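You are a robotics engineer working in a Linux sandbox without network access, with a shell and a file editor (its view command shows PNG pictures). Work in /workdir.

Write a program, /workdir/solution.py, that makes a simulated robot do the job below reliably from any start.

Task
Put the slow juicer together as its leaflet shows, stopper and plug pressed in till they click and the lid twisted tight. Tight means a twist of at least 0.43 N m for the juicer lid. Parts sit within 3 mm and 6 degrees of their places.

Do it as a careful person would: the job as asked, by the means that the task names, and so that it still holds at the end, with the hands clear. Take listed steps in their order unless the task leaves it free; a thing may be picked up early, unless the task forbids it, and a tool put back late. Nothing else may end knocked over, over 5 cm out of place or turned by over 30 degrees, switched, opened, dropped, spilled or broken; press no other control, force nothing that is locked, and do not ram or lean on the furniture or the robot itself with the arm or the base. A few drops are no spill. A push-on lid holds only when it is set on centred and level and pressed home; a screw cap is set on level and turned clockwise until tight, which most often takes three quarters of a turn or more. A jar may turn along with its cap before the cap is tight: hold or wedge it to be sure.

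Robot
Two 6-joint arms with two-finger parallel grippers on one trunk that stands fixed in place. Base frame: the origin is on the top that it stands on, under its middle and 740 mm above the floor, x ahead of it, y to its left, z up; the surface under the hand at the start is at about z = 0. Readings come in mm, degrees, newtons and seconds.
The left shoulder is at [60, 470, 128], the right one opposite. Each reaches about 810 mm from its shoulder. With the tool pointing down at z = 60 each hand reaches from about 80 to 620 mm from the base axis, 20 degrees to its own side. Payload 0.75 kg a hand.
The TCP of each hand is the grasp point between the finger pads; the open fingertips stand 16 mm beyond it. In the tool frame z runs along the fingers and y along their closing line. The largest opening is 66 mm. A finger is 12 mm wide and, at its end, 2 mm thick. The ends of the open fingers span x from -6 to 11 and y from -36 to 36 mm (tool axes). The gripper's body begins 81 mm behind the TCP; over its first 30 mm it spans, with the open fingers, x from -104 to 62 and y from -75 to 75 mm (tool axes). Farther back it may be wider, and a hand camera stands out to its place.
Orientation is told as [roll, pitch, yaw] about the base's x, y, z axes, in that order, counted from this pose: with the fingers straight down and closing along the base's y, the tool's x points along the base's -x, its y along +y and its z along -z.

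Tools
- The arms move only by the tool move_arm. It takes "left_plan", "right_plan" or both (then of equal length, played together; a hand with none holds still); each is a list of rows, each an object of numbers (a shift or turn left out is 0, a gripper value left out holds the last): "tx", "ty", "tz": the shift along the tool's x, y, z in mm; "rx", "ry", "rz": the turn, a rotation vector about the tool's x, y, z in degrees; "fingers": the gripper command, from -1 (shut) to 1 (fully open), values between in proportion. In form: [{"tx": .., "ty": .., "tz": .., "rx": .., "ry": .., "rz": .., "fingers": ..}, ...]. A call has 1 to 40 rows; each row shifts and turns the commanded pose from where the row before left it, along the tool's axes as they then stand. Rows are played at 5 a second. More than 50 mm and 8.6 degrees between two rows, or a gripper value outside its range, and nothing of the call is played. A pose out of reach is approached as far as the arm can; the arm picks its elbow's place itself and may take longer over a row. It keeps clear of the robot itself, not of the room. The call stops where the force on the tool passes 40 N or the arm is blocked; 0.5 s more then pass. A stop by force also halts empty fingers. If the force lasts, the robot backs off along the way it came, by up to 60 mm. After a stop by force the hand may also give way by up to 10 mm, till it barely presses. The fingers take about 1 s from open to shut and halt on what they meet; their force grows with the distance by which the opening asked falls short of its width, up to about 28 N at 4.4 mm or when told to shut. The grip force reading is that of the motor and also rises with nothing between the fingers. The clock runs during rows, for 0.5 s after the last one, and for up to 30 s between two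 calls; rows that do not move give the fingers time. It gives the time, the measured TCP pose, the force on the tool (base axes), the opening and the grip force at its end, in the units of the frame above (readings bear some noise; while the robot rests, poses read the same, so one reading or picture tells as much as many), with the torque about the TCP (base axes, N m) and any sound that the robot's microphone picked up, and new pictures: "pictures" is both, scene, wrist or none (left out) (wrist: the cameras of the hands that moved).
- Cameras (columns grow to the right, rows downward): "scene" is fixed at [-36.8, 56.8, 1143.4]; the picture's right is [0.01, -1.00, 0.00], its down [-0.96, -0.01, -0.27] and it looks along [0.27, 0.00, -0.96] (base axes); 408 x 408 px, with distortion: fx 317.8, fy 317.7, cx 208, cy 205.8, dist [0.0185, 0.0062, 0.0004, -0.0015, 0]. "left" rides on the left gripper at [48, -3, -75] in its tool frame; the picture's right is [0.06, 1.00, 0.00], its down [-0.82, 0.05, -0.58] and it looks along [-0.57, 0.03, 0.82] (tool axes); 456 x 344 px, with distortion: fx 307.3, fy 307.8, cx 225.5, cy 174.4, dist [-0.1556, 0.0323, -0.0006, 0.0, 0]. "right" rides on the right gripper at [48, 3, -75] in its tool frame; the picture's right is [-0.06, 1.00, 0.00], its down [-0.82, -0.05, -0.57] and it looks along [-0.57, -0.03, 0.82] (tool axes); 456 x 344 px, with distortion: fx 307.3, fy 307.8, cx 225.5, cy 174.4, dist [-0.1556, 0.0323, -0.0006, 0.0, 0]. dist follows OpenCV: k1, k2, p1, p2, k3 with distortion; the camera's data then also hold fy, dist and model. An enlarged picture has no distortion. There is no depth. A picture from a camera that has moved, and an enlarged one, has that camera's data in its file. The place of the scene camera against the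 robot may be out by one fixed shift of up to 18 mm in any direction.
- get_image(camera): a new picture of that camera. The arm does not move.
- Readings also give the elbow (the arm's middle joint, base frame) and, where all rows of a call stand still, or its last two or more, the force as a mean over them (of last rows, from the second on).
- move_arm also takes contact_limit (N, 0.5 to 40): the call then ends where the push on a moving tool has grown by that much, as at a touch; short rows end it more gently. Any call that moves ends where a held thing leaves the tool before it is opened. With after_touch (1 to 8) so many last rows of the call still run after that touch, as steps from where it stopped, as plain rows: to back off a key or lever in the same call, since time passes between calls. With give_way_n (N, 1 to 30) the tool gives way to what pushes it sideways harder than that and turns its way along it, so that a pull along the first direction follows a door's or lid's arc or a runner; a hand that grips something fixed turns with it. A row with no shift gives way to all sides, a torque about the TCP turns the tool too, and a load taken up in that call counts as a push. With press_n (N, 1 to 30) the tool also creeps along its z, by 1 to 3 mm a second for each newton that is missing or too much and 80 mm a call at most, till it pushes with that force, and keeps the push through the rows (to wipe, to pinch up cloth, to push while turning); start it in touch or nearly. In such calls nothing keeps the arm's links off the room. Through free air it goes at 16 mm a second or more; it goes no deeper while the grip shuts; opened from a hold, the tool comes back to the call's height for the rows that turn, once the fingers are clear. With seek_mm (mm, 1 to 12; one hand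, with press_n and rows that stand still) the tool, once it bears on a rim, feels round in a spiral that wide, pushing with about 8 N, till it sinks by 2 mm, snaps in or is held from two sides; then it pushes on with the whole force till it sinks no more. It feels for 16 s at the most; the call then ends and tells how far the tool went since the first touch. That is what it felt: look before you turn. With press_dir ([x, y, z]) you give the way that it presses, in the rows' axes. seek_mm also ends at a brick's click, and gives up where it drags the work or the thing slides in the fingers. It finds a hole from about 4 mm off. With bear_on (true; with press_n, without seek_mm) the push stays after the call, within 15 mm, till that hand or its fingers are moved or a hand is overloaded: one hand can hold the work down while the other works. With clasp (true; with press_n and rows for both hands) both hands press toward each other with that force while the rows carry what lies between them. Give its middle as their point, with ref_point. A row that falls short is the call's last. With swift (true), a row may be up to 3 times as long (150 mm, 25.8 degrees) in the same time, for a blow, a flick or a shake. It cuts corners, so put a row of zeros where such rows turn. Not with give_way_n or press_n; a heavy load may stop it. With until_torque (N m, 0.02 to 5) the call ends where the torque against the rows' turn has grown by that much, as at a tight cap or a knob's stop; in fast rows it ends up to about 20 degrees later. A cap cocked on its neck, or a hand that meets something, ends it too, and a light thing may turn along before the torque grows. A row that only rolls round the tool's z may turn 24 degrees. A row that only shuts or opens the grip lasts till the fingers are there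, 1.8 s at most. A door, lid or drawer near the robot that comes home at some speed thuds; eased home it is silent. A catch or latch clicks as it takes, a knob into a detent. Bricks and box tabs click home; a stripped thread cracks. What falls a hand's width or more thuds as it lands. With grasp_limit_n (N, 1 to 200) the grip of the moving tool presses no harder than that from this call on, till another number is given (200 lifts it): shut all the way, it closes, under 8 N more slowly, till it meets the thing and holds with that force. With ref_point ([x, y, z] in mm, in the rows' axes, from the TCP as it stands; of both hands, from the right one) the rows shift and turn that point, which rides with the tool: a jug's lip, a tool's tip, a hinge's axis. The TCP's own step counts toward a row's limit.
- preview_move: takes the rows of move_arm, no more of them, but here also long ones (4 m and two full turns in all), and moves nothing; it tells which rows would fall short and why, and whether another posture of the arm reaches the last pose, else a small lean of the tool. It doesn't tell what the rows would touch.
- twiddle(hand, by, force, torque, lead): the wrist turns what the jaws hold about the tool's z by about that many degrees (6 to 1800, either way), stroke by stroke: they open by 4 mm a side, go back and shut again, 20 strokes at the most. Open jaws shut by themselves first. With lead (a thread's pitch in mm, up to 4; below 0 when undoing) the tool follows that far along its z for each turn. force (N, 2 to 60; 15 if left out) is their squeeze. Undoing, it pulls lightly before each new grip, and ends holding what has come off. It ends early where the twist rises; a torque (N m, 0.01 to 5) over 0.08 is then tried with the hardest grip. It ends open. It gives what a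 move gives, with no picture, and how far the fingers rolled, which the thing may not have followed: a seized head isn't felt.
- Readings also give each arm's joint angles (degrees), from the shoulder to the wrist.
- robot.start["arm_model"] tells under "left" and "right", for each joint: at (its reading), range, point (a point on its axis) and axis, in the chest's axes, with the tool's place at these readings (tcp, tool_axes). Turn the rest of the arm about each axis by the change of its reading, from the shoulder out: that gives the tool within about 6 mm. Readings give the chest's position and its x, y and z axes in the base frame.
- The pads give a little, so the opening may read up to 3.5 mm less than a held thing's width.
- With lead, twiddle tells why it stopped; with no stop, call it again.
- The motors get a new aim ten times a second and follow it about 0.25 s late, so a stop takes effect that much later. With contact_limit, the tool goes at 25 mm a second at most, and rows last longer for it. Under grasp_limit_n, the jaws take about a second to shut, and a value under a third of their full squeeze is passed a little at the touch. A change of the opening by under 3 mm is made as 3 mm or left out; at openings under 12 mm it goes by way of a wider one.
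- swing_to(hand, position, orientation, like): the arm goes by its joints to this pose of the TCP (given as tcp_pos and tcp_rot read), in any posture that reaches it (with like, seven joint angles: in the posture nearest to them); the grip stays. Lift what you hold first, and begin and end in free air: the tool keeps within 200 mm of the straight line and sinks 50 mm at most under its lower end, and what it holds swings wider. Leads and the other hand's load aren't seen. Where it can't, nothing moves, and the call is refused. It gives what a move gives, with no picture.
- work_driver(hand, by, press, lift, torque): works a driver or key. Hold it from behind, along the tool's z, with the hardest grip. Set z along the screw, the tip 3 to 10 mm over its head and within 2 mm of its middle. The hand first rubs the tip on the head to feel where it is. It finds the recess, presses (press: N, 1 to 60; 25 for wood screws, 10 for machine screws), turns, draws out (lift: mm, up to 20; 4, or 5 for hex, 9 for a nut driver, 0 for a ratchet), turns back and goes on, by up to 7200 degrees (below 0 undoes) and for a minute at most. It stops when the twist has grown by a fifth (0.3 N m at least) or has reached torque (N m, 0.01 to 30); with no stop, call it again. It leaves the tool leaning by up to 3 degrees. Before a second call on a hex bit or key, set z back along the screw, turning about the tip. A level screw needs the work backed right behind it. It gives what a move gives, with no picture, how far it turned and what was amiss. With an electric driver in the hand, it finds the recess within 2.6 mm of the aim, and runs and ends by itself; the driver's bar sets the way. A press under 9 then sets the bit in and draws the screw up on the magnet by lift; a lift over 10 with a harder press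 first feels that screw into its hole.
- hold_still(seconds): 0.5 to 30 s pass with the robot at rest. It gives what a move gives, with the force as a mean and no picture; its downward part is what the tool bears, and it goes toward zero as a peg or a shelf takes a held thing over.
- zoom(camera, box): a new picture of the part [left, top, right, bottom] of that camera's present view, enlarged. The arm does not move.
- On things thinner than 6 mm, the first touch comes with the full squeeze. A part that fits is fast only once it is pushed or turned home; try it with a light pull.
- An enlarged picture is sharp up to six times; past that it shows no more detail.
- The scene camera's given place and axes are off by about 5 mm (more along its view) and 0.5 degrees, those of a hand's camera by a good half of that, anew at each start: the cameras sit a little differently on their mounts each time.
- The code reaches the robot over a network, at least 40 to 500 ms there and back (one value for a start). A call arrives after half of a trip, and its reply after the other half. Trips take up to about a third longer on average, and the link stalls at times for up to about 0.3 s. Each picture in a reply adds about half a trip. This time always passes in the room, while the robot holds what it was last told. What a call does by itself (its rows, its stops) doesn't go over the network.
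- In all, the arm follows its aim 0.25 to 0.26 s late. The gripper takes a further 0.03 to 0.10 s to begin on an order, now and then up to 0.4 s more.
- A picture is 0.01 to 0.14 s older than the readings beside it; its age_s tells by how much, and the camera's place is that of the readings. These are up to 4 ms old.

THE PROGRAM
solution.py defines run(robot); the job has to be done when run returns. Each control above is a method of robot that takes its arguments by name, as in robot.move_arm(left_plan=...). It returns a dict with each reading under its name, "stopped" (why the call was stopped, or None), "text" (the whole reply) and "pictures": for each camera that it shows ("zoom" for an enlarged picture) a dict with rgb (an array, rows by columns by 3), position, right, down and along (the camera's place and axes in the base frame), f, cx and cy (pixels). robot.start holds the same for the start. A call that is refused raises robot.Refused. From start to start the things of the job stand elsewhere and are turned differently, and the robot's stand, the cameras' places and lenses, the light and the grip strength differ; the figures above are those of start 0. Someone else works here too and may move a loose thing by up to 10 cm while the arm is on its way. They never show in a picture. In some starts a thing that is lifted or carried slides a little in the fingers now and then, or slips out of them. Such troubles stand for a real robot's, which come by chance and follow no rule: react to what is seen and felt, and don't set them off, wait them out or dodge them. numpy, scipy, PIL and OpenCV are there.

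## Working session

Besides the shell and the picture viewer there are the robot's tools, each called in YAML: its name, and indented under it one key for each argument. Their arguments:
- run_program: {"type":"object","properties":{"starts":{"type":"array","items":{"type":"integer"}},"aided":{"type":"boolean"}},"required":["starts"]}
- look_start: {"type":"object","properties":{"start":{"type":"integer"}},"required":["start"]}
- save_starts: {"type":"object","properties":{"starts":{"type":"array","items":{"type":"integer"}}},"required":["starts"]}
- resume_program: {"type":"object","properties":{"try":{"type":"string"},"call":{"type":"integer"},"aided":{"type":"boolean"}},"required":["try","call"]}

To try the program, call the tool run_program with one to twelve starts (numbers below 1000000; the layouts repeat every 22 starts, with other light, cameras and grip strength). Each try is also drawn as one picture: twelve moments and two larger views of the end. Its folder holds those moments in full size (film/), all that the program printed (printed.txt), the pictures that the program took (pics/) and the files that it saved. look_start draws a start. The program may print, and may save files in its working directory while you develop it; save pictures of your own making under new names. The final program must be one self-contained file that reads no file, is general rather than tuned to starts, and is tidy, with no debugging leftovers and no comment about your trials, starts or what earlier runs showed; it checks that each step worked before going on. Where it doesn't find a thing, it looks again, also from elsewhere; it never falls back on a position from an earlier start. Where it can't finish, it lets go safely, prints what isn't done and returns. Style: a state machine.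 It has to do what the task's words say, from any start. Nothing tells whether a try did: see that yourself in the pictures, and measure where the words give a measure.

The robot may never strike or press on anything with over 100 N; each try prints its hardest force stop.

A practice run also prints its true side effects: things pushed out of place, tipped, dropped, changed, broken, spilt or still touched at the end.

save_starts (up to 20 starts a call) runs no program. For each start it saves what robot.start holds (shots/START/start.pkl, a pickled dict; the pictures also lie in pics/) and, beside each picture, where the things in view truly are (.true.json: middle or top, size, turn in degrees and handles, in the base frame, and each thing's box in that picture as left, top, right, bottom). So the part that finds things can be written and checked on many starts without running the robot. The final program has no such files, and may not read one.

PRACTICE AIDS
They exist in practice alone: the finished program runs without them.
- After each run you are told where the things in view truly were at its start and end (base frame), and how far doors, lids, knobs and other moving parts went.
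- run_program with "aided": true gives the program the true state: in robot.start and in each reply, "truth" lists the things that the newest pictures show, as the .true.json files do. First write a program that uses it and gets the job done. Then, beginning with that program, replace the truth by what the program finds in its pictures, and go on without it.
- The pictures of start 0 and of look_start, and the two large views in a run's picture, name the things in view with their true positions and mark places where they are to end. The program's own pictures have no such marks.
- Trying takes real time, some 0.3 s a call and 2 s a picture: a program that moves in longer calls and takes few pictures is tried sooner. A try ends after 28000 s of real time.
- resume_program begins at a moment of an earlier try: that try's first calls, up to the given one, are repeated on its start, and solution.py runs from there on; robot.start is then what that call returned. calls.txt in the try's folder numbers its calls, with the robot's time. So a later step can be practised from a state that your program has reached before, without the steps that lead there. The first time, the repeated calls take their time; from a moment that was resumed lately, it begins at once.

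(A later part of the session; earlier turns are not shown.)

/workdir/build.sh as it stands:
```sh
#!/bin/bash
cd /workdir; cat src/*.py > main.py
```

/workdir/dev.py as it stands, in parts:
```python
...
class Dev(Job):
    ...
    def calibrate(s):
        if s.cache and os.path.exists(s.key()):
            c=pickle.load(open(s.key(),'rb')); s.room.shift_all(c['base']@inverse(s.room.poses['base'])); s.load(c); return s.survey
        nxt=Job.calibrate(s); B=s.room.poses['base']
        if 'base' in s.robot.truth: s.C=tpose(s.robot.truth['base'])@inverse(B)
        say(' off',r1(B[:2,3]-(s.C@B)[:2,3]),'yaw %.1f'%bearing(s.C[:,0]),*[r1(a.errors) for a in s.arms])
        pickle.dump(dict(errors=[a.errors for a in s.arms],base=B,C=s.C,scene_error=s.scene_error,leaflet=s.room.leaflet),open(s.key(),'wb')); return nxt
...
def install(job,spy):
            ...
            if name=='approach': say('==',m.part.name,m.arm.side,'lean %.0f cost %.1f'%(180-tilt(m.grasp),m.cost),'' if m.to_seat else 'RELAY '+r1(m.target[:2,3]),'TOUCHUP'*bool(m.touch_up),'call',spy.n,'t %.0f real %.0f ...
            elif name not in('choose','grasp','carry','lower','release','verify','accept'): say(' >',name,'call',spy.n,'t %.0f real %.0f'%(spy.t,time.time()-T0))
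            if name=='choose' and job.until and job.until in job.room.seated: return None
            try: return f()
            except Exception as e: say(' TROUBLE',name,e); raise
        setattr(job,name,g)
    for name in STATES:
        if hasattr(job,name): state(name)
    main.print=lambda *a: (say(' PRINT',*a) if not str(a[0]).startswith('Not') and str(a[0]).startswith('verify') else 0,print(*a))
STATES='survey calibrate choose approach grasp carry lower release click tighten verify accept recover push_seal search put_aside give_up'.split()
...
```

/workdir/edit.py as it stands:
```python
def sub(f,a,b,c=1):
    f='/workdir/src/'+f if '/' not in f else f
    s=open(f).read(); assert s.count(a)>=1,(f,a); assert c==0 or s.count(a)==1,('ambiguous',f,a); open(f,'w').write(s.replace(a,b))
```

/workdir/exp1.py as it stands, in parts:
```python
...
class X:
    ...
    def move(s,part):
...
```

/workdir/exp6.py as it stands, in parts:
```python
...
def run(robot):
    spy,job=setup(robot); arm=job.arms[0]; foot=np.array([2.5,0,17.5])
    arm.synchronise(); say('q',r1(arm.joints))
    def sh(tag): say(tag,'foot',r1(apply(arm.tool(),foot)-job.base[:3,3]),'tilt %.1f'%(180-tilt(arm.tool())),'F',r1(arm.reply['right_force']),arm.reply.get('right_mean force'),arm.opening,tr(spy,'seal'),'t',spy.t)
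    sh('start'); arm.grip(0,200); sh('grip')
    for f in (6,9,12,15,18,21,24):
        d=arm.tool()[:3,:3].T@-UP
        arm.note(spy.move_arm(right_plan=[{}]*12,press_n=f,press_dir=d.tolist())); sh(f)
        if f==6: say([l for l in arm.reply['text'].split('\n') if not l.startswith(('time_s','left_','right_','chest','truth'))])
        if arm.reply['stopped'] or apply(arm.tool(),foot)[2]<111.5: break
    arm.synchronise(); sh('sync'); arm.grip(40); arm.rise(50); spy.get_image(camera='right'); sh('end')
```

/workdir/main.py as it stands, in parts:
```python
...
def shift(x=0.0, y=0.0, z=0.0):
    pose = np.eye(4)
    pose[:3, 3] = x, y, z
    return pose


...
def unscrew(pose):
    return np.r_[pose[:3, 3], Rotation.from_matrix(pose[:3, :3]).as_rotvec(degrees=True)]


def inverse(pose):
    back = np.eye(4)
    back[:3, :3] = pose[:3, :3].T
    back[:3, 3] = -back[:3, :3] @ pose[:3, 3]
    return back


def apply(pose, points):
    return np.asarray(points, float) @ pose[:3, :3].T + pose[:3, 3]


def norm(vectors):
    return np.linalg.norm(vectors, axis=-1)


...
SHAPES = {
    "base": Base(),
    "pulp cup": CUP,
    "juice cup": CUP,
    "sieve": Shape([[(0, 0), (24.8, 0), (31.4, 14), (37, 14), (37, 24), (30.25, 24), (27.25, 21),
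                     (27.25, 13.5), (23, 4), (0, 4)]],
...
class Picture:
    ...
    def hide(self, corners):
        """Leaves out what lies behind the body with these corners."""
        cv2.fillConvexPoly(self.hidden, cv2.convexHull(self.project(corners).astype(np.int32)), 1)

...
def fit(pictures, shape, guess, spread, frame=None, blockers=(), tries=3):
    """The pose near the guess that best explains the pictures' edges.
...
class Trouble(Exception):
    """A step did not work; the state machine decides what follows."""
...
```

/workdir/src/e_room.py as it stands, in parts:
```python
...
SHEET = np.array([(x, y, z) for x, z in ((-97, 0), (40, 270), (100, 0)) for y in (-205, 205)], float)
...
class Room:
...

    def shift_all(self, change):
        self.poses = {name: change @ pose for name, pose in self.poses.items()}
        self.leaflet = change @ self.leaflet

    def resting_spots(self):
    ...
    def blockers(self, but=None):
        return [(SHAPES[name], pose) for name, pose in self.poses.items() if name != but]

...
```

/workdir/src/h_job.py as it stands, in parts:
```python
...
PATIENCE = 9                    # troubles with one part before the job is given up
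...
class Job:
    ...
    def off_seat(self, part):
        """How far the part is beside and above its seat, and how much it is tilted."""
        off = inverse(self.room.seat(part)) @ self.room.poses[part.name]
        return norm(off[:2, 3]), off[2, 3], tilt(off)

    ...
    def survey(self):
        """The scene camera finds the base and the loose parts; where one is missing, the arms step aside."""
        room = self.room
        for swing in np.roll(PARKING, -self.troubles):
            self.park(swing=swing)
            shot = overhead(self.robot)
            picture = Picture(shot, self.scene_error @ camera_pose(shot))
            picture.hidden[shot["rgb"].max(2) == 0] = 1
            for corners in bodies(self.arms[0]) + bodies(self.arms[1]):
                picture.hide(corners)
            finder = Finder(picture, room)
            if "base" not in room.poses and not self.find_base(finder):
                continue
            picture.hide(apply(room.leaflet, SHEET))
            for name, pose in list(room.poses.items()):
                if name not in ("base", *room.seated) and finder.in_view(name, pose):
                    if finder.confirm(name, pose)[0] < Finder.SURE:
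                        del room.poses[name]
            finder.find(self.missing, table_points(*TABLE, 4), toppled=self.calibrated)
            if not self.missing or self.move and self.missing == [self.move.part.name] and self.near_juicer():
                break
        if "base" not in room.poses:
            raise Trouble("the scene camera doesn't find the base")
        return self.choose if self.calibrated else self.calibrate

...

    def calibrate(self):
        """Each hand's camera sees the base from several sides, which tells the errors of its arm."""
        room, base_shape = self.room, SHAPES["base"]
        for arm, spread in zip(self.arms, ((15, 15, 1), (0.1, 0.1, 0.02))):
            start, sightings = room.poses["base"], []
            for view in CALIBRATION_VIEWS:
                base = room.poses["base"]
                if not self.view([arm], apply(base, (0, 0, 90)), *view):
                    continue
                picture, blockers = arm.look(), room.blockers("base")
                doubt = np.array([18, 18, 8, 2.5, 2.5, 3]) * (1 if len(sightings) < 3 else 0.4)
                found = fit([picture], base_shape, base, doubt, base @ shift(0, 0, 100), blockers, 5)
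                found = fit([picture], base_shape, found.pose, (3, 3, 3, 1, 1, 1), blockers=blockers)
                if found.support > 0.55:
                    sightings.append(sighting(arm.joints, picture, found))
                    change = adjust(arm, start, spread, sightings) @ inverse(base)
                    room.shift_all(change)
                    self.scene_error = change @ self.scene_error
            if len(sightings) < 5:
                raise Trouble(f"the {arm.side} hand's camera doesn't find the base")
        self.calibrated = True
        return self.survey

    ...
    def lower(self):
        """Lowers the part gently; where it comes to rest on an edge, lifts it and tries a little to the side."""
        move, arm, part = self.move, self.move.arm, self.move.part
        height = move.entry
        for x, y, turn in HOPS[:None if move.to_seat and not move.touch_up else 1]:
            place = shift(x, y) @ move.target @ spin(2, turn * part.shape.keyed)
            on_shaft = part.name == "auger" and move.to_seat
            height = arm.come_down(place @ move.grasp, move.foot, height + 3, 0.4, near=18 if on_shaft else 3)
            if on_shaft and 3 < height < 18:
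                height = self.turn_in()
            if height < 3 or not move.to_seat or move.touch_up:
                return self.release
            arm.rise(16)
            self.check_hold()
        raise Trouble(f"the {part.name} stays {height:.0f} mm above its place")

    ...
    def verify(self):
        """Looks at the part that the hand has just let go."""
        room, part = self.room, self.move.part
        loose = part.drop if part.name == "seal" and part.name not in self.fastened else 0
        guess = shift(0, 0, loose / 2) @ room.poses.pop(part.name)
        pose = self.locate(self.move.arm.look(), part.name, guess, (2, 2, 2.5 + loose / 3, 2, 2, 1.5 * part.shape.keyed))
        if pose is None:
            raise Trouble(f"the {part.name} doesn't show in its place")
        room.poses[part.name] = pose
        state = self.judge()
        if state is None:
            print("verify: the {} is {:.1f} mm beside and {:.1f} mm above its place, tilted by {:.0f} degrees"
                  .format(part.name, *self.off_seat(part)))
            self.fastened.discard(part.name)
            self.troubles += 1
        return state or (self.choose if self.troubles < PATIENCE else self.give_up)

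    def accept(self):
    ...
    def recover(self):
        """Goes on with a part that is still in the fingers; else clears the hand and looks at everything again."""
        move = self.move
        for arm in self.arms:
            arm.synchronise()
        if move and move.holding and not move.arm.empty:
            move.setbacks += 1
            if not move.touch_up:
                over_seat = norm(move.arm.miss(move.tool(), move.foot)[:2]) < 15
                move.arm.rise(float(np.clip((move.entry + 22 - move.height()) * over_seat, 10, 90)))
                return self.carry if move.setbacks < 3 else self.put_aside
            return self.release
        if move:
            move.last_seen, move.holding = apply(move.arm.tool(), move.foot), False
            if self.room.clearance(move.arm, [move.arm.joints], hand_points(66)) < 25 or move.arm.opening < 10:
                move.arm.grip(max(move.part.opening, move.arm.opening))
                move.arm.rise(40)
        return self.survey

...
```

```bash
cd /workdir; python - <<'E'
from edit import sub
sub('h_job.py','''            picture.hide(apply(room.leaflet, SHEET))
''','''            picture.hide(apply(room.leaflet, SHEET))
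            self.follow_base(picture)
''')
sub('h_job.py','''    def calibrate(self):
''','''    def follow_base(self, picture):
        """If the base has been moved, notes where it and the parts on it are now."""
        room, base = self.room, self.room.poses["base"]
        found = fit([picture], SHAPES["base"], base, (40, 40, 0, 0, 0, 6), blockers=room.blockers("base"))
        way = unscrew(inverse(base) @ found.pose)
        if found.support > 0.55 and (norm(way[:2]) > 2 or abs(way[5]) > 1.2):
            print("survey: the base has been moved")
            room.shift(found.pose @ inverse(base), ("base", *room.seated))
            self.calibrated = self.move is not None

    def calibrate(self):
''')
sub('h_job.py','''                    room.shift_all(change)
                    self.scene_error = change @ self.scene_error
''','''                    room.shift(change, list(room.poses))
                    room.leaflet, self.scene_error = change @ room.leaflet, change @ self.scene_error
''')
sub('e_room.py','''    def shift_all(self, change):
        self.poses = {name: change @ pose for name, pose in self.poses.items()}
        self.leaflet = change @ self.leaflet
''','''    def shift(self, change, names):
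        self.poses.update({name: change @ self.poses[name] for name in names})
''')
sub('./dev.py',"s.room.shift_all(c['base']@inverse(s.room.poses['base']))","s.room.shift(c['base']@inverse(s.room.poses['base']),list(s.room.poses))")
sub('./dev.py',"if not str(a[0]).startswith('Not') and str(a[0]).startswith('verify') else 0","if str(a[0]).startswith(('verify: the','survey: the base')) else 0")
sub('h_job.py','''        raise Trouble(f"the {part.name} stays {height:.0f} mm above its place")''','''        move.setbacks += 1
        raise Trouble(f"the {part.name} stays {height:.0f} mm above its place")''')
sub('h_job.py','''        if state is None:
            print("verify: the {} is {:.1f} mm beside and {:.1f} mm above its place, tilted by {:.0f} degrees"
                  .format(part.name, *self.off_seat(part)))
            self.fastened.discard(part.name)
            self.troubles += 1
        return state or (self.choose if self.troubles < PATIENCE else self.give_up)
''','''        if state:
            return state
        self.fastened.discard(part.name)
        complaint = "the {} is {:.1f} mm beside and {:.1f} mm above its place, tilted by {:.0f} degrees"
        if self.troubles:
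            raise Trouble(complaint.format(part.name, *self.off_seat(part)))
        print("verify:", complaint.format(part.name, *self.off_seat(part)))
        self.troubles += 1
        return self.choose
''')
sub('./dev.py',"startswith(('verify: the','survey: the base'))","(('verify:','survey: the base')) and len(a)==2 or a[0]=='survey: the base has been moved'".replace("(('","startswith(('",1))
E
./build.sh; python lint.py; grep -n "main.print" dev.py; cat solution.py
```

```text
unused local arc in __init__
unused local x in __init__
unused local cube in bodies
unused local random in route
unused globals set()
unused attrs set()
long []
126:    main.print=lambda *a: (say(' PRINT',*a) if str(a[0]).startswith(('verify:','survey: the base')) and len(a)==2 or a[0]=='survey: the base has been moved' else 0,print(*a))
import sys; sys.path.insert(0,'/workdir')
from dev import run
```

run_program:
  starts: [0,1,2,3]
  aided: true

```text
start 0: the program ran to its end; ended at 1097 s after 647 calls; force stops 0; side effects: none; picture: runs/030_start0/film.png
truly, at the start (base frame, mm): juicer base middle [320.0, -70.0, 69.0], turned -90.0 degrees; juice cup middle [201.0, -329.0, 35.0], turned 66.0 degrees; pulp cup middle [373.0, -517.0, 35.0], turned -116.0 degrees; foam sieve middle [182.0, 53.0, 12.0], turned 157.0 degrees; juicer drum middle [475.0, 190.0, 25.0], turned -90.0 degrees; shaft seal middle [165.0, -175.0, 5.0], turned 178.0 degrees; wiper cage middle [381.0, -342.0, 28.0], turned -76.0 degrees; juice strainer middle [469.0, -19.0, 33.0], turned -74.0 degrees; juicer auger middle [530.0, -404.0, 35.0], turned 69.0 degrees; feed hopper middle [469.0, -199.0, 18.0], turned -90.0 degrees; food pusher middle [142.0, -114.0, 40.0],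 turned 36.0 degrees; drip stopper middle [136.0, 168.0, 11.0], turned 76.0 degrees; pulp plug middle [163.0, -227.0, 11.0], turned 69.0 degrees; juicer lid middle [327.0, 261.0, 46.0], turned -6.0 degrees; puzzle slider middle [325.0, 480.0, 14.0], turned -90.0 degrees; locking bone middle [235.0, 480.0, 11.0], turned -90.0 degrees
truly, at the end (base frame, mm): juicer base middle [320.0, -70.0, 69.0], turned -90.0 degrees; juice cup middle [320.0, 62.0, 47.0], turned 108.0 degrees; pulp cup middle [320.0, -201.0, 47.0], turned -57.0 degrees; foam sieve middle [321.0, 63.0, 80.0], turned -178.0 degrees; juicer drum middle [320.0, -69.0, 130.0], turned -91.0 degrees; feed hopper middle [320.0, -70.0, 243.0], turned -60.0 degrees; food pusher middle [320.0, -71.0, 234.0], turned 6.0 degrees; drip stopper middle [322.0, 9.0, 130.0], turned 58.0 degrees; pulp plug middle [318.0, -148.0, 130.0], turned 80.0 degrees; juicer lid middle [320.0, -69.0, 191.0], turned 127.0 degrees; puzzle board middle [310.0, 810.0, 33.0], turned -90.0 degrees; feeder leaflet middle [429.0, -950.0, 133.0], turned -90.0 degrees; feeder cover middle [150.0, -715.0, 15.0], turned -90.0 degrees; nectar basin middle [150.0, -950.0, 34.0], turned -90.0 degrees; hiding cup middle [465.0, 840.0, 21.0], turned -90.0 degrees; locking bone middle [235.0, 565.0, 11.0], turned -90.0 degrees
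carry: the right arm stopped in row 6 (right hand): the held thing left the tool; the commanded pose is now the measured one

start 1: the program ran to its end; ended at 1121 s after 639 calls; force stops 0; side effects: none; picture: runs/030_start1/film.png
truly, at the start (base frame, mm): juicer base middle [320.0, -70.0, 69.0], turned -90.0 degrees; juice cup middle [257.0, -351.0, 35.0], turned -74.0 degrees; pulp cup middle [257.0, -463.0, 35.0], turned 127.0 degrees; foam sieve middle [186.0, -211.0, 12.0], turned -83.0 degrees; juicer drum middle [475.0, 190.0, 25.0], turned -90.0 degrees; shaft seal middle [49.0, 126.0, 5.0], turned -8.0 degrees; wiper cage middle [423.0, -332.0, 28.0], turned -77.0 degrees; juice strainer middle [585.0, -383.0, 33.0], turned 179.0 degrees; juicer auger middle [529.0, -491.0, 35.0], turned 78.0 degrees; feed hopper middle [465.0, -131.0, 18.0], turned -85.0 degrees; food pusher middle [172.0, 96.0, 40.0], turned -153.0 degrees; drip stopper middle [192.0, -138.0, 11.0], turned -83.0 degrees; pulp plug middle [80.0, -243.0, 11.0], turned 125.0 degrees; juicer lid middle [275.0, 244.0, 46.0], turned -86.0 degrees; puzzle slider middle [325.0, 480.0, 14.0], turned -90.0 degrees; puzzle wheel middle [445.0, 535.0, 11.0], turned -90.0 degrees
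truly, at the end (base frame, mm): juicer base middle [320.0, -70.0, 69.0], turned -90.0 degrees; juice cup middle [319.0, 62.0, 47.0], turned -15.0 degrees; pulp cup middle [320.0, -202.0, 47.0], turned 169.0 degrees; foam sieve middle [320.0, 62.0, 80.0], turned -51.0 degrees; juicer drum middle [320.0, -70.0, 130.0], turned -91.0 degrees; feed hopper middle [320.0, -70.0, 243.0], turned -98.0 degrees; food pusher middle [320.0, -70.0, 234.0], turned -173.0 degrees; drip stopper middle [322.0, 8.0, 130.0], turned 20.0 degrees; juicer lid middle [320.0, -70.0, 191.0], turned 118.0 degrees; feeder leaflet middle [429.0, -950.0, 133.0], turned -90.0 degrees; feeder cover middle [150.0, -715.0, 15.0], turned -90.0 degrees; nectar basin middle [150.0, -950.0, 34.0], turned -90.0 degrees
grasp: the plug is not where it was

start 2: the program ran to its end; ended at 2008 s after 1380 calls; force stops 0; side effects: none; picture: runs/030_start2/film.png
truly, at the start (base frame, mm): juicer base middle [370.0, -70.0, 69.0], turned -90.0 degrees; juice cup middle [185.0, -383.0, 35.0], turned 1.0 degrees; pulp cup middle [291.0, -330.0, 35.0], turned 14.0 degrees; foam sieve middle [221.0, -174.0, 12.0], turned -157.0 degrees; juicer drum middle [525.0, 190.0, 25.0], turned -90.0 degrees; shaft seal middle [518.0, -45.0, 5.0], turned -54.0 degrees; wiper cage middle [457.0, -325.0, 28.0], turned -94.0 degrees; juice strainer middle [636.0, -415.0, 33.0], turned 118.0 degrees; juicer auger middle [493.0, -447.0, 35.0], turned -176.0 degrees; feed hopper middle [525.0, -200.0, 18.0], turned -90.0 degrees; food pusher middle [104.0, 69.0, 40.0], turned -53.0 degrees; drip stopper middle [498.0, -106.0, 11.0], turned 148.0 degrees; pulp plug middle [237.0, -11.0,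 11.0], turned -87.0 degrees; juicer lid middle [346.0, 214.0, 46.0], turned 169.0 degrees; locking bone middle [285.0, 480.0, 11.0], turned -90.0 degrees; puzzle slider middle [375.0, 480.0, 14.0], turned -90.0 degrees
truly, at the end (base frame, mm): juicer base middle [370.0, -70.0, 69.0], turned -90.0 degrees; juice cup middle [367.0, 62.0, 47.0], turned 94.0 degrees; pulp cup middle [369.0, -202.0, 47.0], turned 14.0 degrees; foam sieve middle [368.0, 63.0, 80.0], turned -107.0 degrees; juicer drum middle [370.0, -70.0, 130.0], turned -91.0 degrees; feed hopper middle [370.0, -70.0, 243.0], turned -89.0 degrees; food pusher middle [370.0, -70.0, 234.0], turned -123.0 degrees; drip stopper middle [372.0, 8.0, 130.0], turned 123.0 degrees; pulp plug middle [368.0, -149.0, 130.0], turned -117.0 degrees; juicer lid middle [370.0, -70.0, 191.0], turned -42.0 degrees; feeder cover middle [200.0, -715.0, 15.0], turned -90.0 degrees; nectar basin middle [200.0, -950.0, 34.0], turned -90.0 degrees; feeder leaflet middle [479.0, -950.0, 133.0], turned -90.0 degrees
verify: the sieve doesn't show in its place
lower: the drum stays 9 mm above its place
put_aside: the drum has to be taken anew
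lower: the stopper stays 9 mm above its place
lower: the stopper stays 9 mm above its place
put_aside: the stopper has to be taken anew

start 3: the program ran to its end; ended at 1356 s after 731 calls; force stops 0; side effects: none; picture: runs/030_start3/film.png
truly, at the start (base frame, mm): juicer base middle [320.0, -70.0, 69.0], turned -90.0 degrees; juice cup middle [240.0, -371.0, 35.0], turned -180.0 degrees; pulp cup middle [206.0, -481.0, 35.0], turned 88.0 degrees; foam sieve middle [105.0, -225.0, 12.0], turned -63.0 degrees; juicer drum middle [475.0, 190.0, 25.0], turned -90.0 degrees; shaft seal middle [118.0, -92.0, 5.0], turned 66.0 degrees; wiper cage middle [424.0, -326.0, 28.0], turned 3.0 degrees; juice strainer middle [575.0, -385.0, 33.0], turned -132.0 degrees; juicer auger middle [402.0, -435.0, 35.0], turned 162.0 degrees; feed hopper middle [467.0, -201.0, 18.0], turned -84.0 degrees; food pusher middle [187.0, -2.0, 40.0], turned 159.0 degrees; drip stopper middle [360.0, 177.0, 11.0], turned 73.0 degrees; pulp plug middle [107.0, -341.0, 11.0], turned -76.0 degrees; juicer lid middle [140.0, 125.0, 46.0], turned -99.0 degrees; puzzle slider middle [325.0, 480.0, 14.0], turned -90.0 degrees; locking bone middle [235.0, 480.0, 11.0], turned -90.0 degrees
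truly, at the end (base frame, mm): juicer base middle [320.0, -70.0, 69.0], turned -90.0 degrees; juice cup middle [318.0, 61.0, 47.0], turned -106.0 degrees; pulp cup middle [320.0, -202.0, 47.0], turned 148.0 degrees; foam sieve middle [319.0, 62.0, 80.0], turned -42.0 degrees; juicer drum middle [320.0, -70.0, 130.0], turned -91.0 degrees; feed hopper middle [320.0, -70.0, 243.0], turned -106.0 degrees; food pusher middle [320.0, -69.0, 234.0], turned -173.0 degrees; drip stopper middle [322.0, 8.0, 130.0], turned 42.0 degrees; pulp plug middle [318.0, -149.0, 130.0], turned -60.0 degrees; juicer lid middle [320.0, -70.0, 191.0], turned 76.0 degrees; puzzle board middle [310.0, 810.0, 33.0], turned -90.0 degrees; feeder leaflet middle [429.0, -950.0, 133.0], turned -90.0 degrees; feeder cover middle [150.0, -715.0, 15.0], turned -90.0 degrees; nectar basin middle [150.0, -950.0, 34.0], turned -90.0 degrees; locking bone middle [235.0, 565.0, 11.0], turned -90.0 degrees; puzzle slider middle [325.0, 565.0, 14.0], turned -90.0 degrees
verify: the sieve is 4.6 mm beside and 5.6 mm above its place, tilted by 1 degrees
carry: the right arm stopped in row 3 (right hand): the held thing left the tool; the commanded pose is now the measured one
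put_aside: the hopper has to be taken anew
```

```bash
cd /workdir
python brief.py runs/030_start0 runs/030_start1 runs/030_start3 | cut -c1-900
```

```text
##### runs/030_start0
 > survey call 0 find False missing [] > calibrate call 11 off [10.6 -4.7] yaw 0.8 [0.4 0.0 0.0 -4.3 -1.7 -5.1 -0.7 1.9 -1.2 -0.2 -0.1 0.3 -1.9 0.9 3.6 -0.5 0.1 -0.0] [-0.9 -0.3 -0.2 2.5 0.8 -1.1 19.9 -3.0 -0.6 0.1 0.5 -0.6 1.1 1.3 -4.1 0.1 0.1 0.0] > survey call 56
== pulp cup right lean 0 cost 0.0   call 64 t 209 l l g h h d l
== juice cup right lean 10 cost 0.4   call 98 t 260 l l g h h d l
== sieve left lean 0 cost 0.0   call 130 t 303 l l g H(0.93 4.3 0.0 -0.7 -0.2 -0.4 4.8 e[0, 0, 1] t1) h d MOVED[161](sieve [1, 1, -5] t0) l
== drum left lean 20 cost 1.1   call 164 t 360 l l g h H(0.62 -0.1 -0.1 0.3 0.2 -0.1 -0.1 e[0, 0, 3] t2) d L(0.52 e[-1, 1, 0] t3.5/0)
== stopper left lean 10 cost 0.5   call 207 t 415 l l g h h s0.44 d p10:12.6 [241] snap p14:11.3 l
== plug right lean 0 cost 0.0   call 246 t 470 l l g h h s0.69 [273] snap d l
== sieve left lean 0 cost 0.2  TOUCHUP call 278 t 522 l
== seal right lean 10 cost 1.9   call 281 t 537 l l g h h d p10:15.7 p14:1.1 l > push_seal call 316 g l
== cage right lean 0 cost 3.9   call 338 t 628 l l g h [352] stopped in row 6 (right hand): the held thing left the tool; the commanded pose is now the measured one TROUBLE carry the right arm stopped in row 6 (right hand): the held thing left the tool; the commanded pose is now the measured one > recover call 352 > survey call 355 cage 0.64 at [396.6 -402.8] z-0.0 tilt 0 T[396.0 -402.0] z0 tilt 0 yaw -80
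== cage right lean 0 cost 3.9   call 364 t 663 l l g h h d l
== strainer right lean 10 cost 2.8   call 407 t 731 l l g h h d l
== auger right lean 0 cost 0.0   call 445 t 780 l l g h h D(0.8 -0.2 12.3 t1.1) b b b b b b l
== lid left lean 30 cost 2.8   call 493 t 844 L(0.58 e[1, 0, 0] t0.1/0) L(0.53 e[0, 0, 0] t0.1/0) g H(0.54 -0.2 0.9 -0.0 0.0 -0.8 0.1 e[0, 0, 0] t0) H(0.52 0.0 0.0 0.0 0.0 -0.0 0.0 e[0, 0, 3] t1) d L(0.56 e[0, 0, 0] t0.1/0) > tighten call 525 g r-0.01 r0.21 r0.42 r0.43 r0.53 r0.6 r0.66 r0.31 r-0.03 L(0.54 e[0, 0, 0] t0.1/0)
== hopper right lean 10 cost 0.3   call 564 t 964 l l g h h d l
== pusher right lean 20 cost 1.3   call 594 t 1005 l l g h h d l
== pulp cup right lean 10 cost 0.8  TOUCHUP call 640 t 1068 l
== sieve left lean 0 cost 0.3  TOUCHUP call 642 t 1073 l
END t 1097 calls 647 |base T[320 -70] z0 |pulp cup T[320 -201] z12 |juice cup T[320 62] z12 |sieve T[321 63] z68 |drum T[320 -69] z105 |stopper T[322 9] z119 |plug T[318 -148] z119 |seal T[320 -69] z111 |cage T[320 -70] z110 |strainer T[320 -69] z110 |auger T[320 -70] z120 |lid T[320 -69] z145 |hopper T[320 -70] z225 |pusher T[320 -71] z194 |
##### runs/030_start1
 > survey call 0 find False missing [] > calibrate call 11 off [1.5 -4.1] yaw 0.2 [0.0 0.1 -0.3 -1.3 0.5 -0.7 -0.3 -1.9 -1.9 -0.0 0.0 0.0 1.4 1.5 -1.5 -0.0 0.0 -0.0] [0.5 0.1 0.0 -3.6 3.8 -3.5 15.8 1.1 1.0 -0.1 0.0 0.4 1.5 1.7 -5.6 -0.5 0.2 0.0] > survey call 56
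== pulp cup right lean 0 cost 0.0   call 64 t 212 l l g h h d l
== juice cup right lean 10 cost 0.4   call 97 t 262 l l g h h d l
== sieve right lean 10 cost 0.6   call 129 t 305 l l g h h d MOVED[158](sieve [2, 1, -8] t0) l
== drum left lean 20 cost 1.1   call 161 t 351 l l G(-0.5 -0.0 -2.5) h H(0.70 0.0 -0.0 0.2 -0.1 0.1 0.2 e[0, 0, 4] t2) d L(0.56 e[-1, 2, 3] t1.1/0)
== stopper right lean 10 cost 2.5   call 200 t 413 l l g h h s0.49 d [233] snap p10:10.1 L(0.86 e[0, -1, -3] t0.8/0)
== plug right lean 0 cost 0.0   call 238 t 486 l MOVED[241](plug [-44, -33, 0] t0) L(FAILED0.00 e[28, 45, -1] t0.0/0) TROUBLE grasp the plug is not where it was > recover call 245 > survey call 245 plug 0.63 at [35.6 -277.7] z-0.0 tilt 0 T[36.0 -276.0] z0 tilt 0 yaw 128
== plug right lean 0 cost 0.0   call 255 t 512 l l g h h s0.72 [291] snap d l
== sieve left lean 0 cost 0.3  TOUCHUP call 298 t 580 l
== seal right lean 20 cost 4.8   call 301 t 596 l l g h h d p10:18.7 p14:13.4 p18:2.4 L(0.77 e[0, 1, 0] t3.3/5) > push_seal call 334 g l
== cage right lean 0 cost 3.9   call 354 t 689 l l g h h d l
== strainer right lean 0 cost 1.9   call 395 t 744 l l g h h d l
== auger right lean 0 cost 0.0   call 434 t 799 l l g h h D(0.8 0.6 15.9 t1.5) b b b b l
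== lid left lean 30 cost 2.9   call 477 t 858 L(0.58 e[-1, 0, 0] t0.3/0) L(0.54 e[-1, 1, 0] t0.4/0) g H(0.55 -0.5 0.6 0.1 -0.0 0.1 -0.0 e[0, 0, 1] t1) H(0.51 1.2 -0.0 3.4 0.1 0.9 -0.1 e[1, -1, 4] t2) d L(0.56 e[0, 0, 0] t0.1/0) > tighten call 514 g r-0.05 r0.25 r0.59 r0.73 r0.28 r-0.02 L(0.57 e[0, 0, 0] t0.2/0)
== hopper right lean 0 cost 0.2   call 554 t 983 l l g MOVED[565](hopper [-7, -1, 0] t1) H(0.93 0.6 -0.7 0.2 -1.2 1.1 -6.6 e[0, 0, 1] t1) h d l
== pusher right lean 20 cost 1.2   call 587 t 1028 l l g h h d l
== pulp cup right lean 10 cost 0.8  TOUCHUP call 632 t 1091 l
== sieve left lean 0 cost 0.3  TOUCHUP call 634 t 1096 l
END t 1120 calls 639 |base T[320 -70] z0 |pulp cup T[320 -202] z12 |juice cup T[319 62] z12 |sieve T[320 62] z68 |drum T[320 -70] z105 |stopper T[322 8] z119 |plug T[318 -149] z119 |seal T[320 -69] z111 tilt 1 |cage T[321 -70] z110 |strainer T[320 -69] z110 |auger T[320 -70] z119 tilt 1 |lid T[320 -70] z145 |hopper T[320 -70] z225 |pusher T[320 -70] z194 |
##### runs/030_start3
 > survey call 0 find False missing [] > calibrate call 11 off [13.7 -7.2] yaw 0.8 [-0.2 0.2 0.1 -1.7 -1.4 -1.3 3.7 -1.4 -1.1 0.1 -0.2 -0.1 -1.8 2.1 5.7 0.1 0.1 0.1] [-0.5 0.2 0.3 0.8 0.1 3.8 20.9 -5.1 0.9 -0.2 -0.1 -0.3 2.4 -3.1 0.3 -0.1 0.4 0.3] > survey call 56
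== pulp cup right lean 0 cost 0.0   call 64 t 223 l l g h h d l
== juice cup right lean 10 cost 0.4   call 91 t 274 l l g h h d l
== sieve right lean 10 cost 0.7   call 119 t 319 l l g H(0.90 -1.4 0.3 1.9 0.4 -0.7 6.0 e[0, 1, -2] t1) H(0.82 -3.1 -0.2 0.6 0.6 0.2 5.5 e[0, 1, -1] t1) d MOVED[148](sieve [-4, -3, -3] t9) L(0.61 e[2, 1, 8] t1.1/11) PRINT verify: the sieve is 4.6 mm beside and 5.6 mm above its place, tilted by 1 degrees
== sieve left lean 0 cost 0.0   call 151 t 371 L(0.95 e[0, -1, 6] t10.4/11) L(0.93 e[0, -1, 6] t10.8/11) g H(0.94 2.2 0.2 1.7 1.3 -0.2 3.2 e[-1, -1, 5] t11) h d MOVED[186](sieve [0, -1, -7] t0) l
== drum left lean 20 cost 1.1   call 189 t 437 l l g h h d L(0.45 e[1, 0, 0] t2.4/0)
== stopper left lean 10 cost 0.6   call 233 t 501 l l g h h s0.55 d p10:12.5 [265] snap p14:11.4 l
== plug right lean 10 cost 0.3   call 270 t 560 l l g h h s0.72 D(0.6 -0.5 1.8 t0.3) p10:11.4 [297] snap p14:10.5 l
== sieve left lean 0 cost 0.4  TOUCHUP call 302 t 624 l
== seal right lean 0 cost 1.3   call 305 t 640 l l g h h d p10:16.1 p14:13.9 p18:2.8 l > push_seal call 347 G(-0.3 0.1 7.0) p12:13.7 p16:13.0 p20:12.2 MOVED[367](seal [0, -1, -3] t4) p23:9.8 l
== cage right lean 0 cost 3.9   call 372 t 764 l l g h h d l
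== strainer right lean 0 cost 1.9   call 413 t 827 l l g h h d l
== auger right lean 0 cost 0.0   call 455 t 893 l l g h h D(0.2 0.6 13.2 t0.5) b b b b b l
== lid right lean 20 cost 1.0   call 501 t 965 L(0.55 e[0, 1, 0] t0.1/0) L(0.51 e[0, 0, 0] t0.1/0) G(-0.2 -1.9 -6.6) H(0.60 0.0 0.8 -0.6 0.2 -0.5 0.1 e[1, 0, 1] t1) H(0.57 0.1 -0.0 -0.0 -0.0 -0.0 0.0 e[0, 0, 1] t1) d L(0.49 e[0, 0, 0] t0.3/0) > tighten call 540 g r-0.01 r0.21 r0.43 r0.52 r0.6 r0.62 r0.75 r0.34 r-0.04 L(0.57 e[0, 0, 0] t0.1/0)
== hopper right lean 0 cost 0.2   call 577 t 1081 l l g MOVED[588](hopper [-4, -1, 0] t0) H(0.97 0.6 0.1 4.3 -1.5 0.2 5.9 e[-1, 1, 1] t1) [591] stopped in row 3 (right hand): the held thing left the tool; the commanded pose is now the measured one TROUBLE carry the right arm stopped in row 3 (right hand): the held thing left the tool; the commanded pose is now the measured one > recover call 591 > survey call 594 hopper 0.93 at [460.0 -192.5] z0.0 tilt 0 T[457.0 -194.0] z0 tilt 0 yaw -90
== hopper right lean 0 cost 0.2   call 604 t 1123 l l g h > put_aside call 619 d TROUBLE put_aside the hopper has to be taken anew > recover call 633 > survey call 633 hopper 0.95 at [463.6 -290.6] z0.0 tilt 0 T[459.0 -292.0] z0 tilt 0 yaw -76
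== hopper right lean 0 cost 0.2   call 642 t 1189 l l g h h d l
== pusher right lean 20 cost 1.4   call 673 t 1248 l l g h h d L(0.65 e[-1, -3, 2] t0.7/0)
== pulp cup right lean 10 cost 0.8  TOUCHUP call 724 t 1325 l
== sieve left lean 0 cost 0.4  TOUCHUP call 726 t 1330 l
END t 1355 calls 731 |base T[320 -70] z0 |pulp cup T[320 -202] z12 |juice cup T[318 61] z12 |sieve T[319 62] z68 |drum T[320 -70] z105 |stopper T[322 8] z119 |plug T[318 -149] z119 |seal T[320 -70] z110 tilt 3 |cage T[320 -71] z110 |strainer T[320 -70] z110 |auger T[321 -69] z118 tilt 3 |lid T[320 -70] z145 |hopper T[320 -70] z225 |pusher T[320 -69] z194 |
```

```bash
cd /workdir; python brief.py runs/030_start2 | cut -c1-2200
```

```text
##### runs/030_start2
 > survey call 0 find False missing [] > calibrate call 11 off [3.7 -0.1] yaw 0.1 [0.3 -0.6 -0.3 -1.8 -1.3 0.5 -1.4 1.9 -1.6 -0.1 0.6 0.2 0.3 1.8 -4.1 0.1 0.1 0.1] [-0.6 0.1 -0.1 2.7 1.8 2.8 11.1 -1.6 -1.4 0.3 -0.2 -0.4 -1.4 1.3 5.3 -0.0 -0.3 -0.1] > survey call 54
== pulp cup right lean 0 cost 0.0   call 62 t 204 l l g h h d l
== juice cup right lean 20 cost 1.5   call 90 t 249 l l g h h d l
== sieve right lean 20 cost 1.4   call 126 t 301 l l g H(0.93 3.4 -0.4 -0.8 -1.6 -0.4 -4.0 e[0, 1, -1] t1) h d MOVED[152](sieve [-4, 3, -3] t9) L(FAILED0.42 e[3, 2, -2] t3.3/10) TROUBLE verify the sieve doesn't show in its place > recover call 155 > survey call 155 find True missing ['sieve'] > search call 165 L(0.87 e[1, -1, 6] t10.3/10)
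== sieve left lean 10 cost 0.1   call 168 t 374 L(0.85 e[1, 0, 6] t10.0/10) L(0.93 e[1, -1, 6] t10.5/10) g MOVED[179](juice cup [-5, -1, 2] t4) MOVED[179](sieve [-2, 2, 2] t9) H(0.91 -1.2 -0.2 2.2 -0.7 -0.5 -5.3 e[0, 0, 5] t11) h d MOVED[197](sieve [0, 1, -7] t0) l
== drum left lean 20 cost 1.5   call 200 t 414 l l g MOVED[213](drum [-4, 2, 0] t0) H(0.77 0.5 0.6 1.0 -0.2 0.0 -4.8 e[1, 0, 5] t2) H(0.65 -0.0 0.5 -0.7 0.7 -0.9 -0.5 e[0, 0, 4] t2) D(0.6 -2.1 8.8 t3.4) H(0.58 -0.0 -0.1 -0.4 0.2 0.1 -0.1 e[0, 0, 3] t3) D(-0.3 -1.5 8.6 t2.1) H(0.57 -0.0 -0.0 0.3 0.1 -0.6 0.8 e[0, -1, 2] t2) D(0.5 -2.0 8.3 t2.4) h D(0.9 0.2 8.8 t2.9) H(0.73 -0.0 -0.0 0.1 0.1 -0.9 0.0 e[0, 0, 5] t4) D(-1.2 -1.1 9.3 t2.6) h D(1.6 -1.8 8.7 t2.8) h D(-0.5 0.7 8.7 t2.7) H(0.72 -0.0 0.0 -0.1 -0.2 -1.6 0.1 e[0, -1, 4] t4) D(-0.7 -2.4 8.8 t3.2) h D(2.3 -1.7 8.9 t3.9) H(0.59 -0.1 -0.0 -0.3 0.6 2.2 0.1 e[0, 0, 1] t1) D(-1.2 -0.5 9.7 t3.4) H(0.70 0.0 0.0 0.1 -0.1 -1.4 -0.2 e[0, -1, 5] t5) D(0.9 -3.1 8.8 t2.9) H(0.57 0.0 -0.0 -0.5 -0.2 -0.4 -0.4 e[0, -1, 2] t2) D(1.4 0.7 8.7 t4.0) H(0.70 -0.0 0.0 -0.1 -0.4 -0.7 0.4 e[0, 0, 5] t5) TROUBLE lower the drum stays 9 mm above its place > recover call 474 H(0.67 -0.0 -0.0 -0.1 -0.0 -0.1 0.0 e[1, -1, 4] t3) > put_aside call 476 d TROUBLE put_aside the drum has to be taken anew > recover call 492 > survey call 492 drum 0.66 at [543.8 278.6] z-0.0 tilt 0 T[544.0 281.0] z0 tilt 0 yaw -153
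== drum left lean 20 cost 1.7   call 501 t 778 l l g h H(0.60 0.2 0.0 0.6 -1.5 0.1 1.0 e[-1, 0, 1] t2) d l
== stopper right lean 20 cost 5.5   call 545 t 852 l l G(-1.9 -0.0 -4.0) h h s0.57 D(1.0 1.2 7.4 t2.2) h D(1.0 1.6 7.3 t1.5) h D(1.4 0.9 9.2 t1.5) h D(1.0 2.3 9.2 t1.4) h D(-0.1 0.8 7.7 t1.5) h D(2.9 1.3 9.1 t1.7) h D(-0.2 2.8 9.1 t1.3) h D(0.6 0.6 8.6 t1.6) h D(3.1 2.2 9.0 t1.7) h D(-0.1 1.8 7.8 t1.4) h D(0.9 0.5 8.6 t1.9) h D(0.7 3.1 9.2 t1.1) h TROUBLE lower the stopper stays 9 mm above its place > recover call 738 h h s0.70 D(0.5 2.3 7.7 t2.6) h D(0.0 2.5 7.5 t1.6) h D(1.1 1.4 8.6 t1.6) h D(2.1 2.9 9.2 t1.5) h D(0.2 1.4 8.6 t1.7) h D(1.3 1.2 8.7 t1.7) h D(1.2 2.7 7.5 t1.4) h D(-0.3 1.2 8.5 t1.9) h D(2.7 1.5 8.7 t1.5) h D(-1.7 2.3 9.4 t1.4) h D(0.1 1.0 8.6 t1.6) h D(1.3 2.0 8.8 t1.0) h TROUBLE lower the stopper stays 9 mm above its place > recover call 921 > put_aside call 922 d TROUBLE put_aside the stopper has to be taken anew > recover call 937 > survey call 939 stopper 0.57 at [506.6 -100.4] z-0.0 tilt 0 T[507.0 -100.0] z0 tilt 0 yaw 154
== stopper right lean 20 cost 6.2   call 948 t 1324 l l g h h s0.54 d [986] snap p10:11.3 L(0.53 e[0, 0, 0] t0.6/0)
== plug right lean 10 cost 0.4   call 991 t 1392 l l g h h s0.57 [1016] snap d l
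== sieve left lean 0 cost 0.2  TOUCHUP call 1020 t 1432 l
== seal left lean 40 cost 14.2   call 1023 t 1448 l l g h h d p10:23.1 p14:22.3 p18:20.7 p20:20.6 l > push_seal call 1067 G(0.4 0.5 17.4) p12:23.6 MOVED[1086](seal [0, 0, -14] t3) p16:10.3 l
== cage right lean 0 cost 4.0   call 1091 t 1570 l l g h h d l
== strainer right lean 10 cost 2.1   call 1128 t 1620 l l G(-1.0 0.3 -2.0) h h d l
== auger right lean 10 cost 0.3   call 1175 t 1686 l l g h h D(0.2 -0.4 12.7 t0.5) b b b b b b l
== lid left lean 30 cost 4.4   call 1227 t 1754 L(0.56 e[1, 0, 0] t0.1/0) L(0.55 e[1, 0, 0] t0.1/0) g H(0.48 -0.5 1.1 -0.2 -0.1 -0.7 0.0 e[1, 0, 1] t0) H(0.42 0.0 -0.0 -0.0 0.2 0.0 0.3 e[1, 0, 2] t1) d L(0.50 e[0, 0, 0] t0.3/0) > tighten call 1262 g r-0.04 r0.22 r0.27 r0.36 r0.41 r0.57 r0.61 r0.67 r0.29 r-0.01 L(0.58 e[0, 0, 0] t0.1/0)
== hopper right lean 10 cost 0.6   call 1301 t 1876 l l g h h d l
== pusher right lean 30 cost 2.8   call 1328 t 1915 l l g h h d l
== pulp cup right lean 20 cost 1.1  TOUCHUP call 1373 t 1979 l
== sieve left lean 0 cost 0.3  TOUCHUP call 1375 t 1984 l
END t 2008 calls 1380 |base T[370 -70] z0 |pulp cup T[369 -202] z12 |juice cup T[367 62] z12 |sieve T[368 63] z68 |drum T[370 -70] z105 |stopper T[372 8] z119 |plug T[368 -149] z119 |seal T[370 -70] z112 |cage T[370 -71] z110 |strainer T[370 -71] z110 |auger T[370 -70] z121 |lid T[370 -70] z145 |hopper T[370 -70] z225 |pusher T[370 -70] z194 |
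```

```bash
cd /workdir; L=runs/030_start2/log.txt; echo SIEVE2; awk '/^== sieve/{c++} /^== drum/{exit} c>=1' $L | sed -e 's/ seen [0-9.]*//; s/ col [0-9.]*//; s/\.0\]/]/g; s/\.0 / /g' | cut -c1-190 | sed -n 4,26p; echo SIEVE3;  awk '/^== sieve/{c++} /^== drum/{exit} c==1' runs/030_start3/log.txt | sed -e 's/ seen [0-9.]*//; s/ col [0-9.]*//; s/\.0\]/]/g; s/\.0 / /g' | cut -c1-190 | sed -n 4,14p; echo DRUM; awk '/^== drum/{c++} c==1' $L | sed -e 's/ seen [0-9.]*//; s/ col [0-9.]*//; s/\.0\]/]/g; s/\.0 / /g' | cut -c1-190 | head -18
```

```text
SIEVE2
   [137] come_down [0.1 -0.5 -0.5] P -7/4.7 -7/-0.8 -6/5.3 -5/-0.5
  hold sup 0.93 k 0.70 n 4 [3.4 -0.4 -0.8 -1.6 -0.4 -4] open 5.4 tilt 0.4 at [219.4 -178] z23.9 T[219 -179] z25 tilt 1 yaw -159
  hold sup 0.86 k 0.70 n 4 [2 -0.3 -0.1 -1.2 0.3 -3.3] open 5.4 tilt 1.1 at [371.2 61.1] z97.6 T[372 60] z99 tilt 1 yaw -118
   [151] come_down  0.2 foot [-0.5 0.6 0.2] tilt 1 [8.2 13.2 3.5] 5.4 P -19/6.2 -18/3.6 -17/-0.5 -16/12 -14/5.6 -12/4.3 -10/1.7 -9/0.2
    [152] MOVED sieve [369 62 87] [365 65 84] 9
  look sieve FAILED sup 0.42 [-3.1 4.6 -4.3] at [367.3 67.5] z63.7 tilt 3.3 T[364 65] z66 tilt 10 yaw -117
 TROUBLE verify the sieve doesn't show in its place
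 > recover call 155 t 344 real 249
 > survey call 155 t 344 real 249
  find True missing ['sieve']
 > search call 165 t 358 real 261
  look sieve  sup 0.87 [-7 2.6 4.3] at [364.7 64.3] z72.3 tilt 10.3 T[364 65] z66 tilt 10 yaw -117
== sieve left lean 10 cost 0.1   call 168 t 374 real 268
  look sieve  sup 0.85 [0.2 0.1 -0.1] at [364.9 64.5] z72.2 tilt 10 T[364 65] z66 tilt 10 yaw -117
  look sieve  sup 0.93 [-0.3 0 0.1] at [364.7 64.4] z72.3 tilt 10.5 T[364 65] z66 tilt 10 yaw -117
   [178] come_down [-0.9 0.1 0.1] P -7/2.3 -5/-2.1 -2/9.1 -1/6.1 -2/0.1
    [179] MOVED juice cup [370 62 47] [365 61 49] 4
    [179] MOVED sieve [365 65 84] [363 67 86] 9
    [180] MOVED juice cup [365 61 49] [367 62 47] 0
  hold sup 0.91 k 0.70 n 4 [-1.2 -0.2 2.2 -0.7 -0.5 -5.3] open 5.4 tilt 10.8 at [361.2 67.9] z93.9 T[361 68] z89 tilt 11 yaw -112
  hold sup 0.91 k 0.70 n 4 [-2.7 0.1 0.6 -0.9 -0.1 -4.5] open 5.4 tilt 0.3 at [368 64.6] z104.7 T[367 65] z106 tilt 1 yaw -102
   [196] come_down  0.3 foot [0.2 -0.5 0.3] tilt 0.6 [0.5 -0.1 3.9] 5.4 P -1/5 -2/-1 -1/6.6 -0/3.7 -2/0.3
    [197] MOVED sieve [369 63 87] [369 64 80] 0
SIEVE3
   [129] come_down [-0.5 -0.1 -0.4] P -14/4.3 -11/-0 -13/6.7 -13/1.8 -11/-0.4
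    [130] MOVED sieve [105 -225 12] [105 -228 12] 0
  hold sup 0.90 k 0.70 n 4 [-1.4 0.3 1.9 0.4 -0.7 6] open 5.2 tilt 0.8 at [105 -228.2] z25.1 T[105 -229] z27 tilt 1 yaw -68
  hold sup 0.82 k 0.70 n 4 [-3.1 -0.2 0.6 0.6 0.2 5.5] open 5.2 tilt 1.2 at [319.2 60.9] z100.8 T[319 60] z102 tilt 1 yaw -48
   [147] come_down  -0.9 foot [0 -0.5 -0.9] tilt 0.4 [10.8 22.1 2.7] 5.2 P -21/6.8 -22/3.7 -22/-0.6 -20/10.3 -19/9 -19/5.6 -18/-0.9
    [148] MOVED sieve [319 61 86] [315 58 83] 9
  look sieve  sup 0.61 [-3.3 -3.2 5.6] at [316.2 59.3] z73.6 tilt 1.1 T[314 58] z66 tilt 11 yaw -48
 PRINT verify: the sieve is 4.6 mm beside and 5.6 mm above its place, tilted by 1 degrees
DRUM
== drum left lean 20 cost 1.5   call 200 t 414 real 299
  look drum  sup 0.68 [1.4 1.6 -0.3] at [525.3 189.9] z-0.3 tilt 0.6 T[525 190] z0 tilt 0 yaw -90
  look drum  sup 0.76 [0.4 -0 -0.1] at [526 189.9] z-0.5 tilt 0.1 T[525 190] z0 tilt 0 yaw -90
   [212] come_down [0.8 0.6 0.3] P -3/1.4 -4/-0.7 -4/17.8 -4/12.9 -1/8.9 -2/3.4 -2/0.3
    [213] MOVED drum [525 190 25] [521 192 25] 0
  hold sup 0.77 k 1.00 n 1 [0.5 0.6 1 -0.2 0 -4.8] open 3 tilt 1.9 at [519.1 195.5] z16.8 T[518 196] z12 tilt 2 yaw -84
  hold sup 0.65 k 1.00 n 1 [-0 0.5 -0.7 0.7 -0.9 -0.5] open 3 tilt 1.6 at [370.5 -66.5] z155.7 T[370 -66] z152 tilt 2 yaw -153
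   [239] come_down  8.8 foot [0.6 -2.1 8.8] tilt 3.4 [-1.5 1.1 14.2] 3 P -29/33.9 -26/29.2 -27/24.9 -24/22.3 -23/19.5 -22/15.4 -21/12.5 -22/11.9 -21/8.6 -20/8.7 -18/8.6 -16/8.5 -12/8.6 -11/8
  hold sup 0.58 k 1.00 n 1 [-0 -0.1 -0.4 0.2 0.1 -0.1] open 3 tilt 2.9 at [368.8 -68.4] z128 T[369 -68] z125 tilt 3 yaw -154
   [260] come_down  8.6 foot [-0.3 -1.5 8.6] tilt 2.1 [6.2 -10.5 20.3] 3 P -4/-3.4 -7/8.5 -7/8.4 -8/8.4 -4/8.4 -2/8.5 -1/8.4 2/8.5 2/8.5 4/8.6 7/8.6
  hold sup 0.57 k 1.00 n 1 [-0 -0 0.3 0.1 -0.6 0.8] open 3 tilt 2.2 at [369.2 -68.8] z125 T[369 -68] z123 tilt 2 yaw -153
   [276] come_down  8.3 foot [0.5 -2 8.3] tilt 2.4 [4.8 -8.1 19.8] 3 P -8/-2.8 -10/8.2 -11/7.7 -10/7.7 -8/7.9 -6/7.7 -5/7.8 -4/7.8 -0/8 3/8.1 5/8.2 10/8.3
  hold sup 0.69 k 1.00 n 1 [0.1 0 -0.5 -0.4 -0.6 -0.8] open 3 tilt 2.6 at [369.7 -67.5] z129.6 T[370 -67] z127 tilt 2 yaw -155
   [293] come_down  8.8 foot [0.9 0.2 8.8] tilt 2.9 [4.7 -8.3 22.3] 3 P -7/8.5 -8/8.5 -7/8.6 -8/8.6 -7/8.5 -7/8.6 -4/8.6 -4/8.6 -2/8.7 0/8.6 4/8.7 6/8.8 10/8.8
  hold sup 0.73 k 1.00 n 1 [-0 -0 0.1 0.1 -0.9 0] open 3 tilt 3.7 at [370.6 -66.5] z133.4 T[371 -66] z128 tilt 4 yaw -150
   [311] come_down  9.3 foot [-1.2 -1.1 9.3] tilt 2.6 [-0.8 5.1 13.5] 3 P -4/8.5 -5/8.5 -8/8.5 -4/8.7 -5/8.8 -3/9 -3/8.9 -1/9.1 1/9.1 3/9.2 5/9.3 8/9.3
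  hold sup 0.68 k 1.00 n 1 [-0 0 0 -0.1 -1.2 0.4] open 3 tilt 3.6 at [368.2 -68.7] z129.2 T[368 -68] z126 tilt 3 yaw -158
   [329] come_down  8.7 foot [1.6 -1.8 8.7] tilt 2.8 [4.1 -8.4 22] 3 P -13/8 -14/8.2 -18/8.3 -15/8.4 -13/8.6 -13/8.6 -11/8.3 -11/8.4 -9/8.3 -6/8.5 -1/8.6 3/8.6 4/8.7 7/8.7
```

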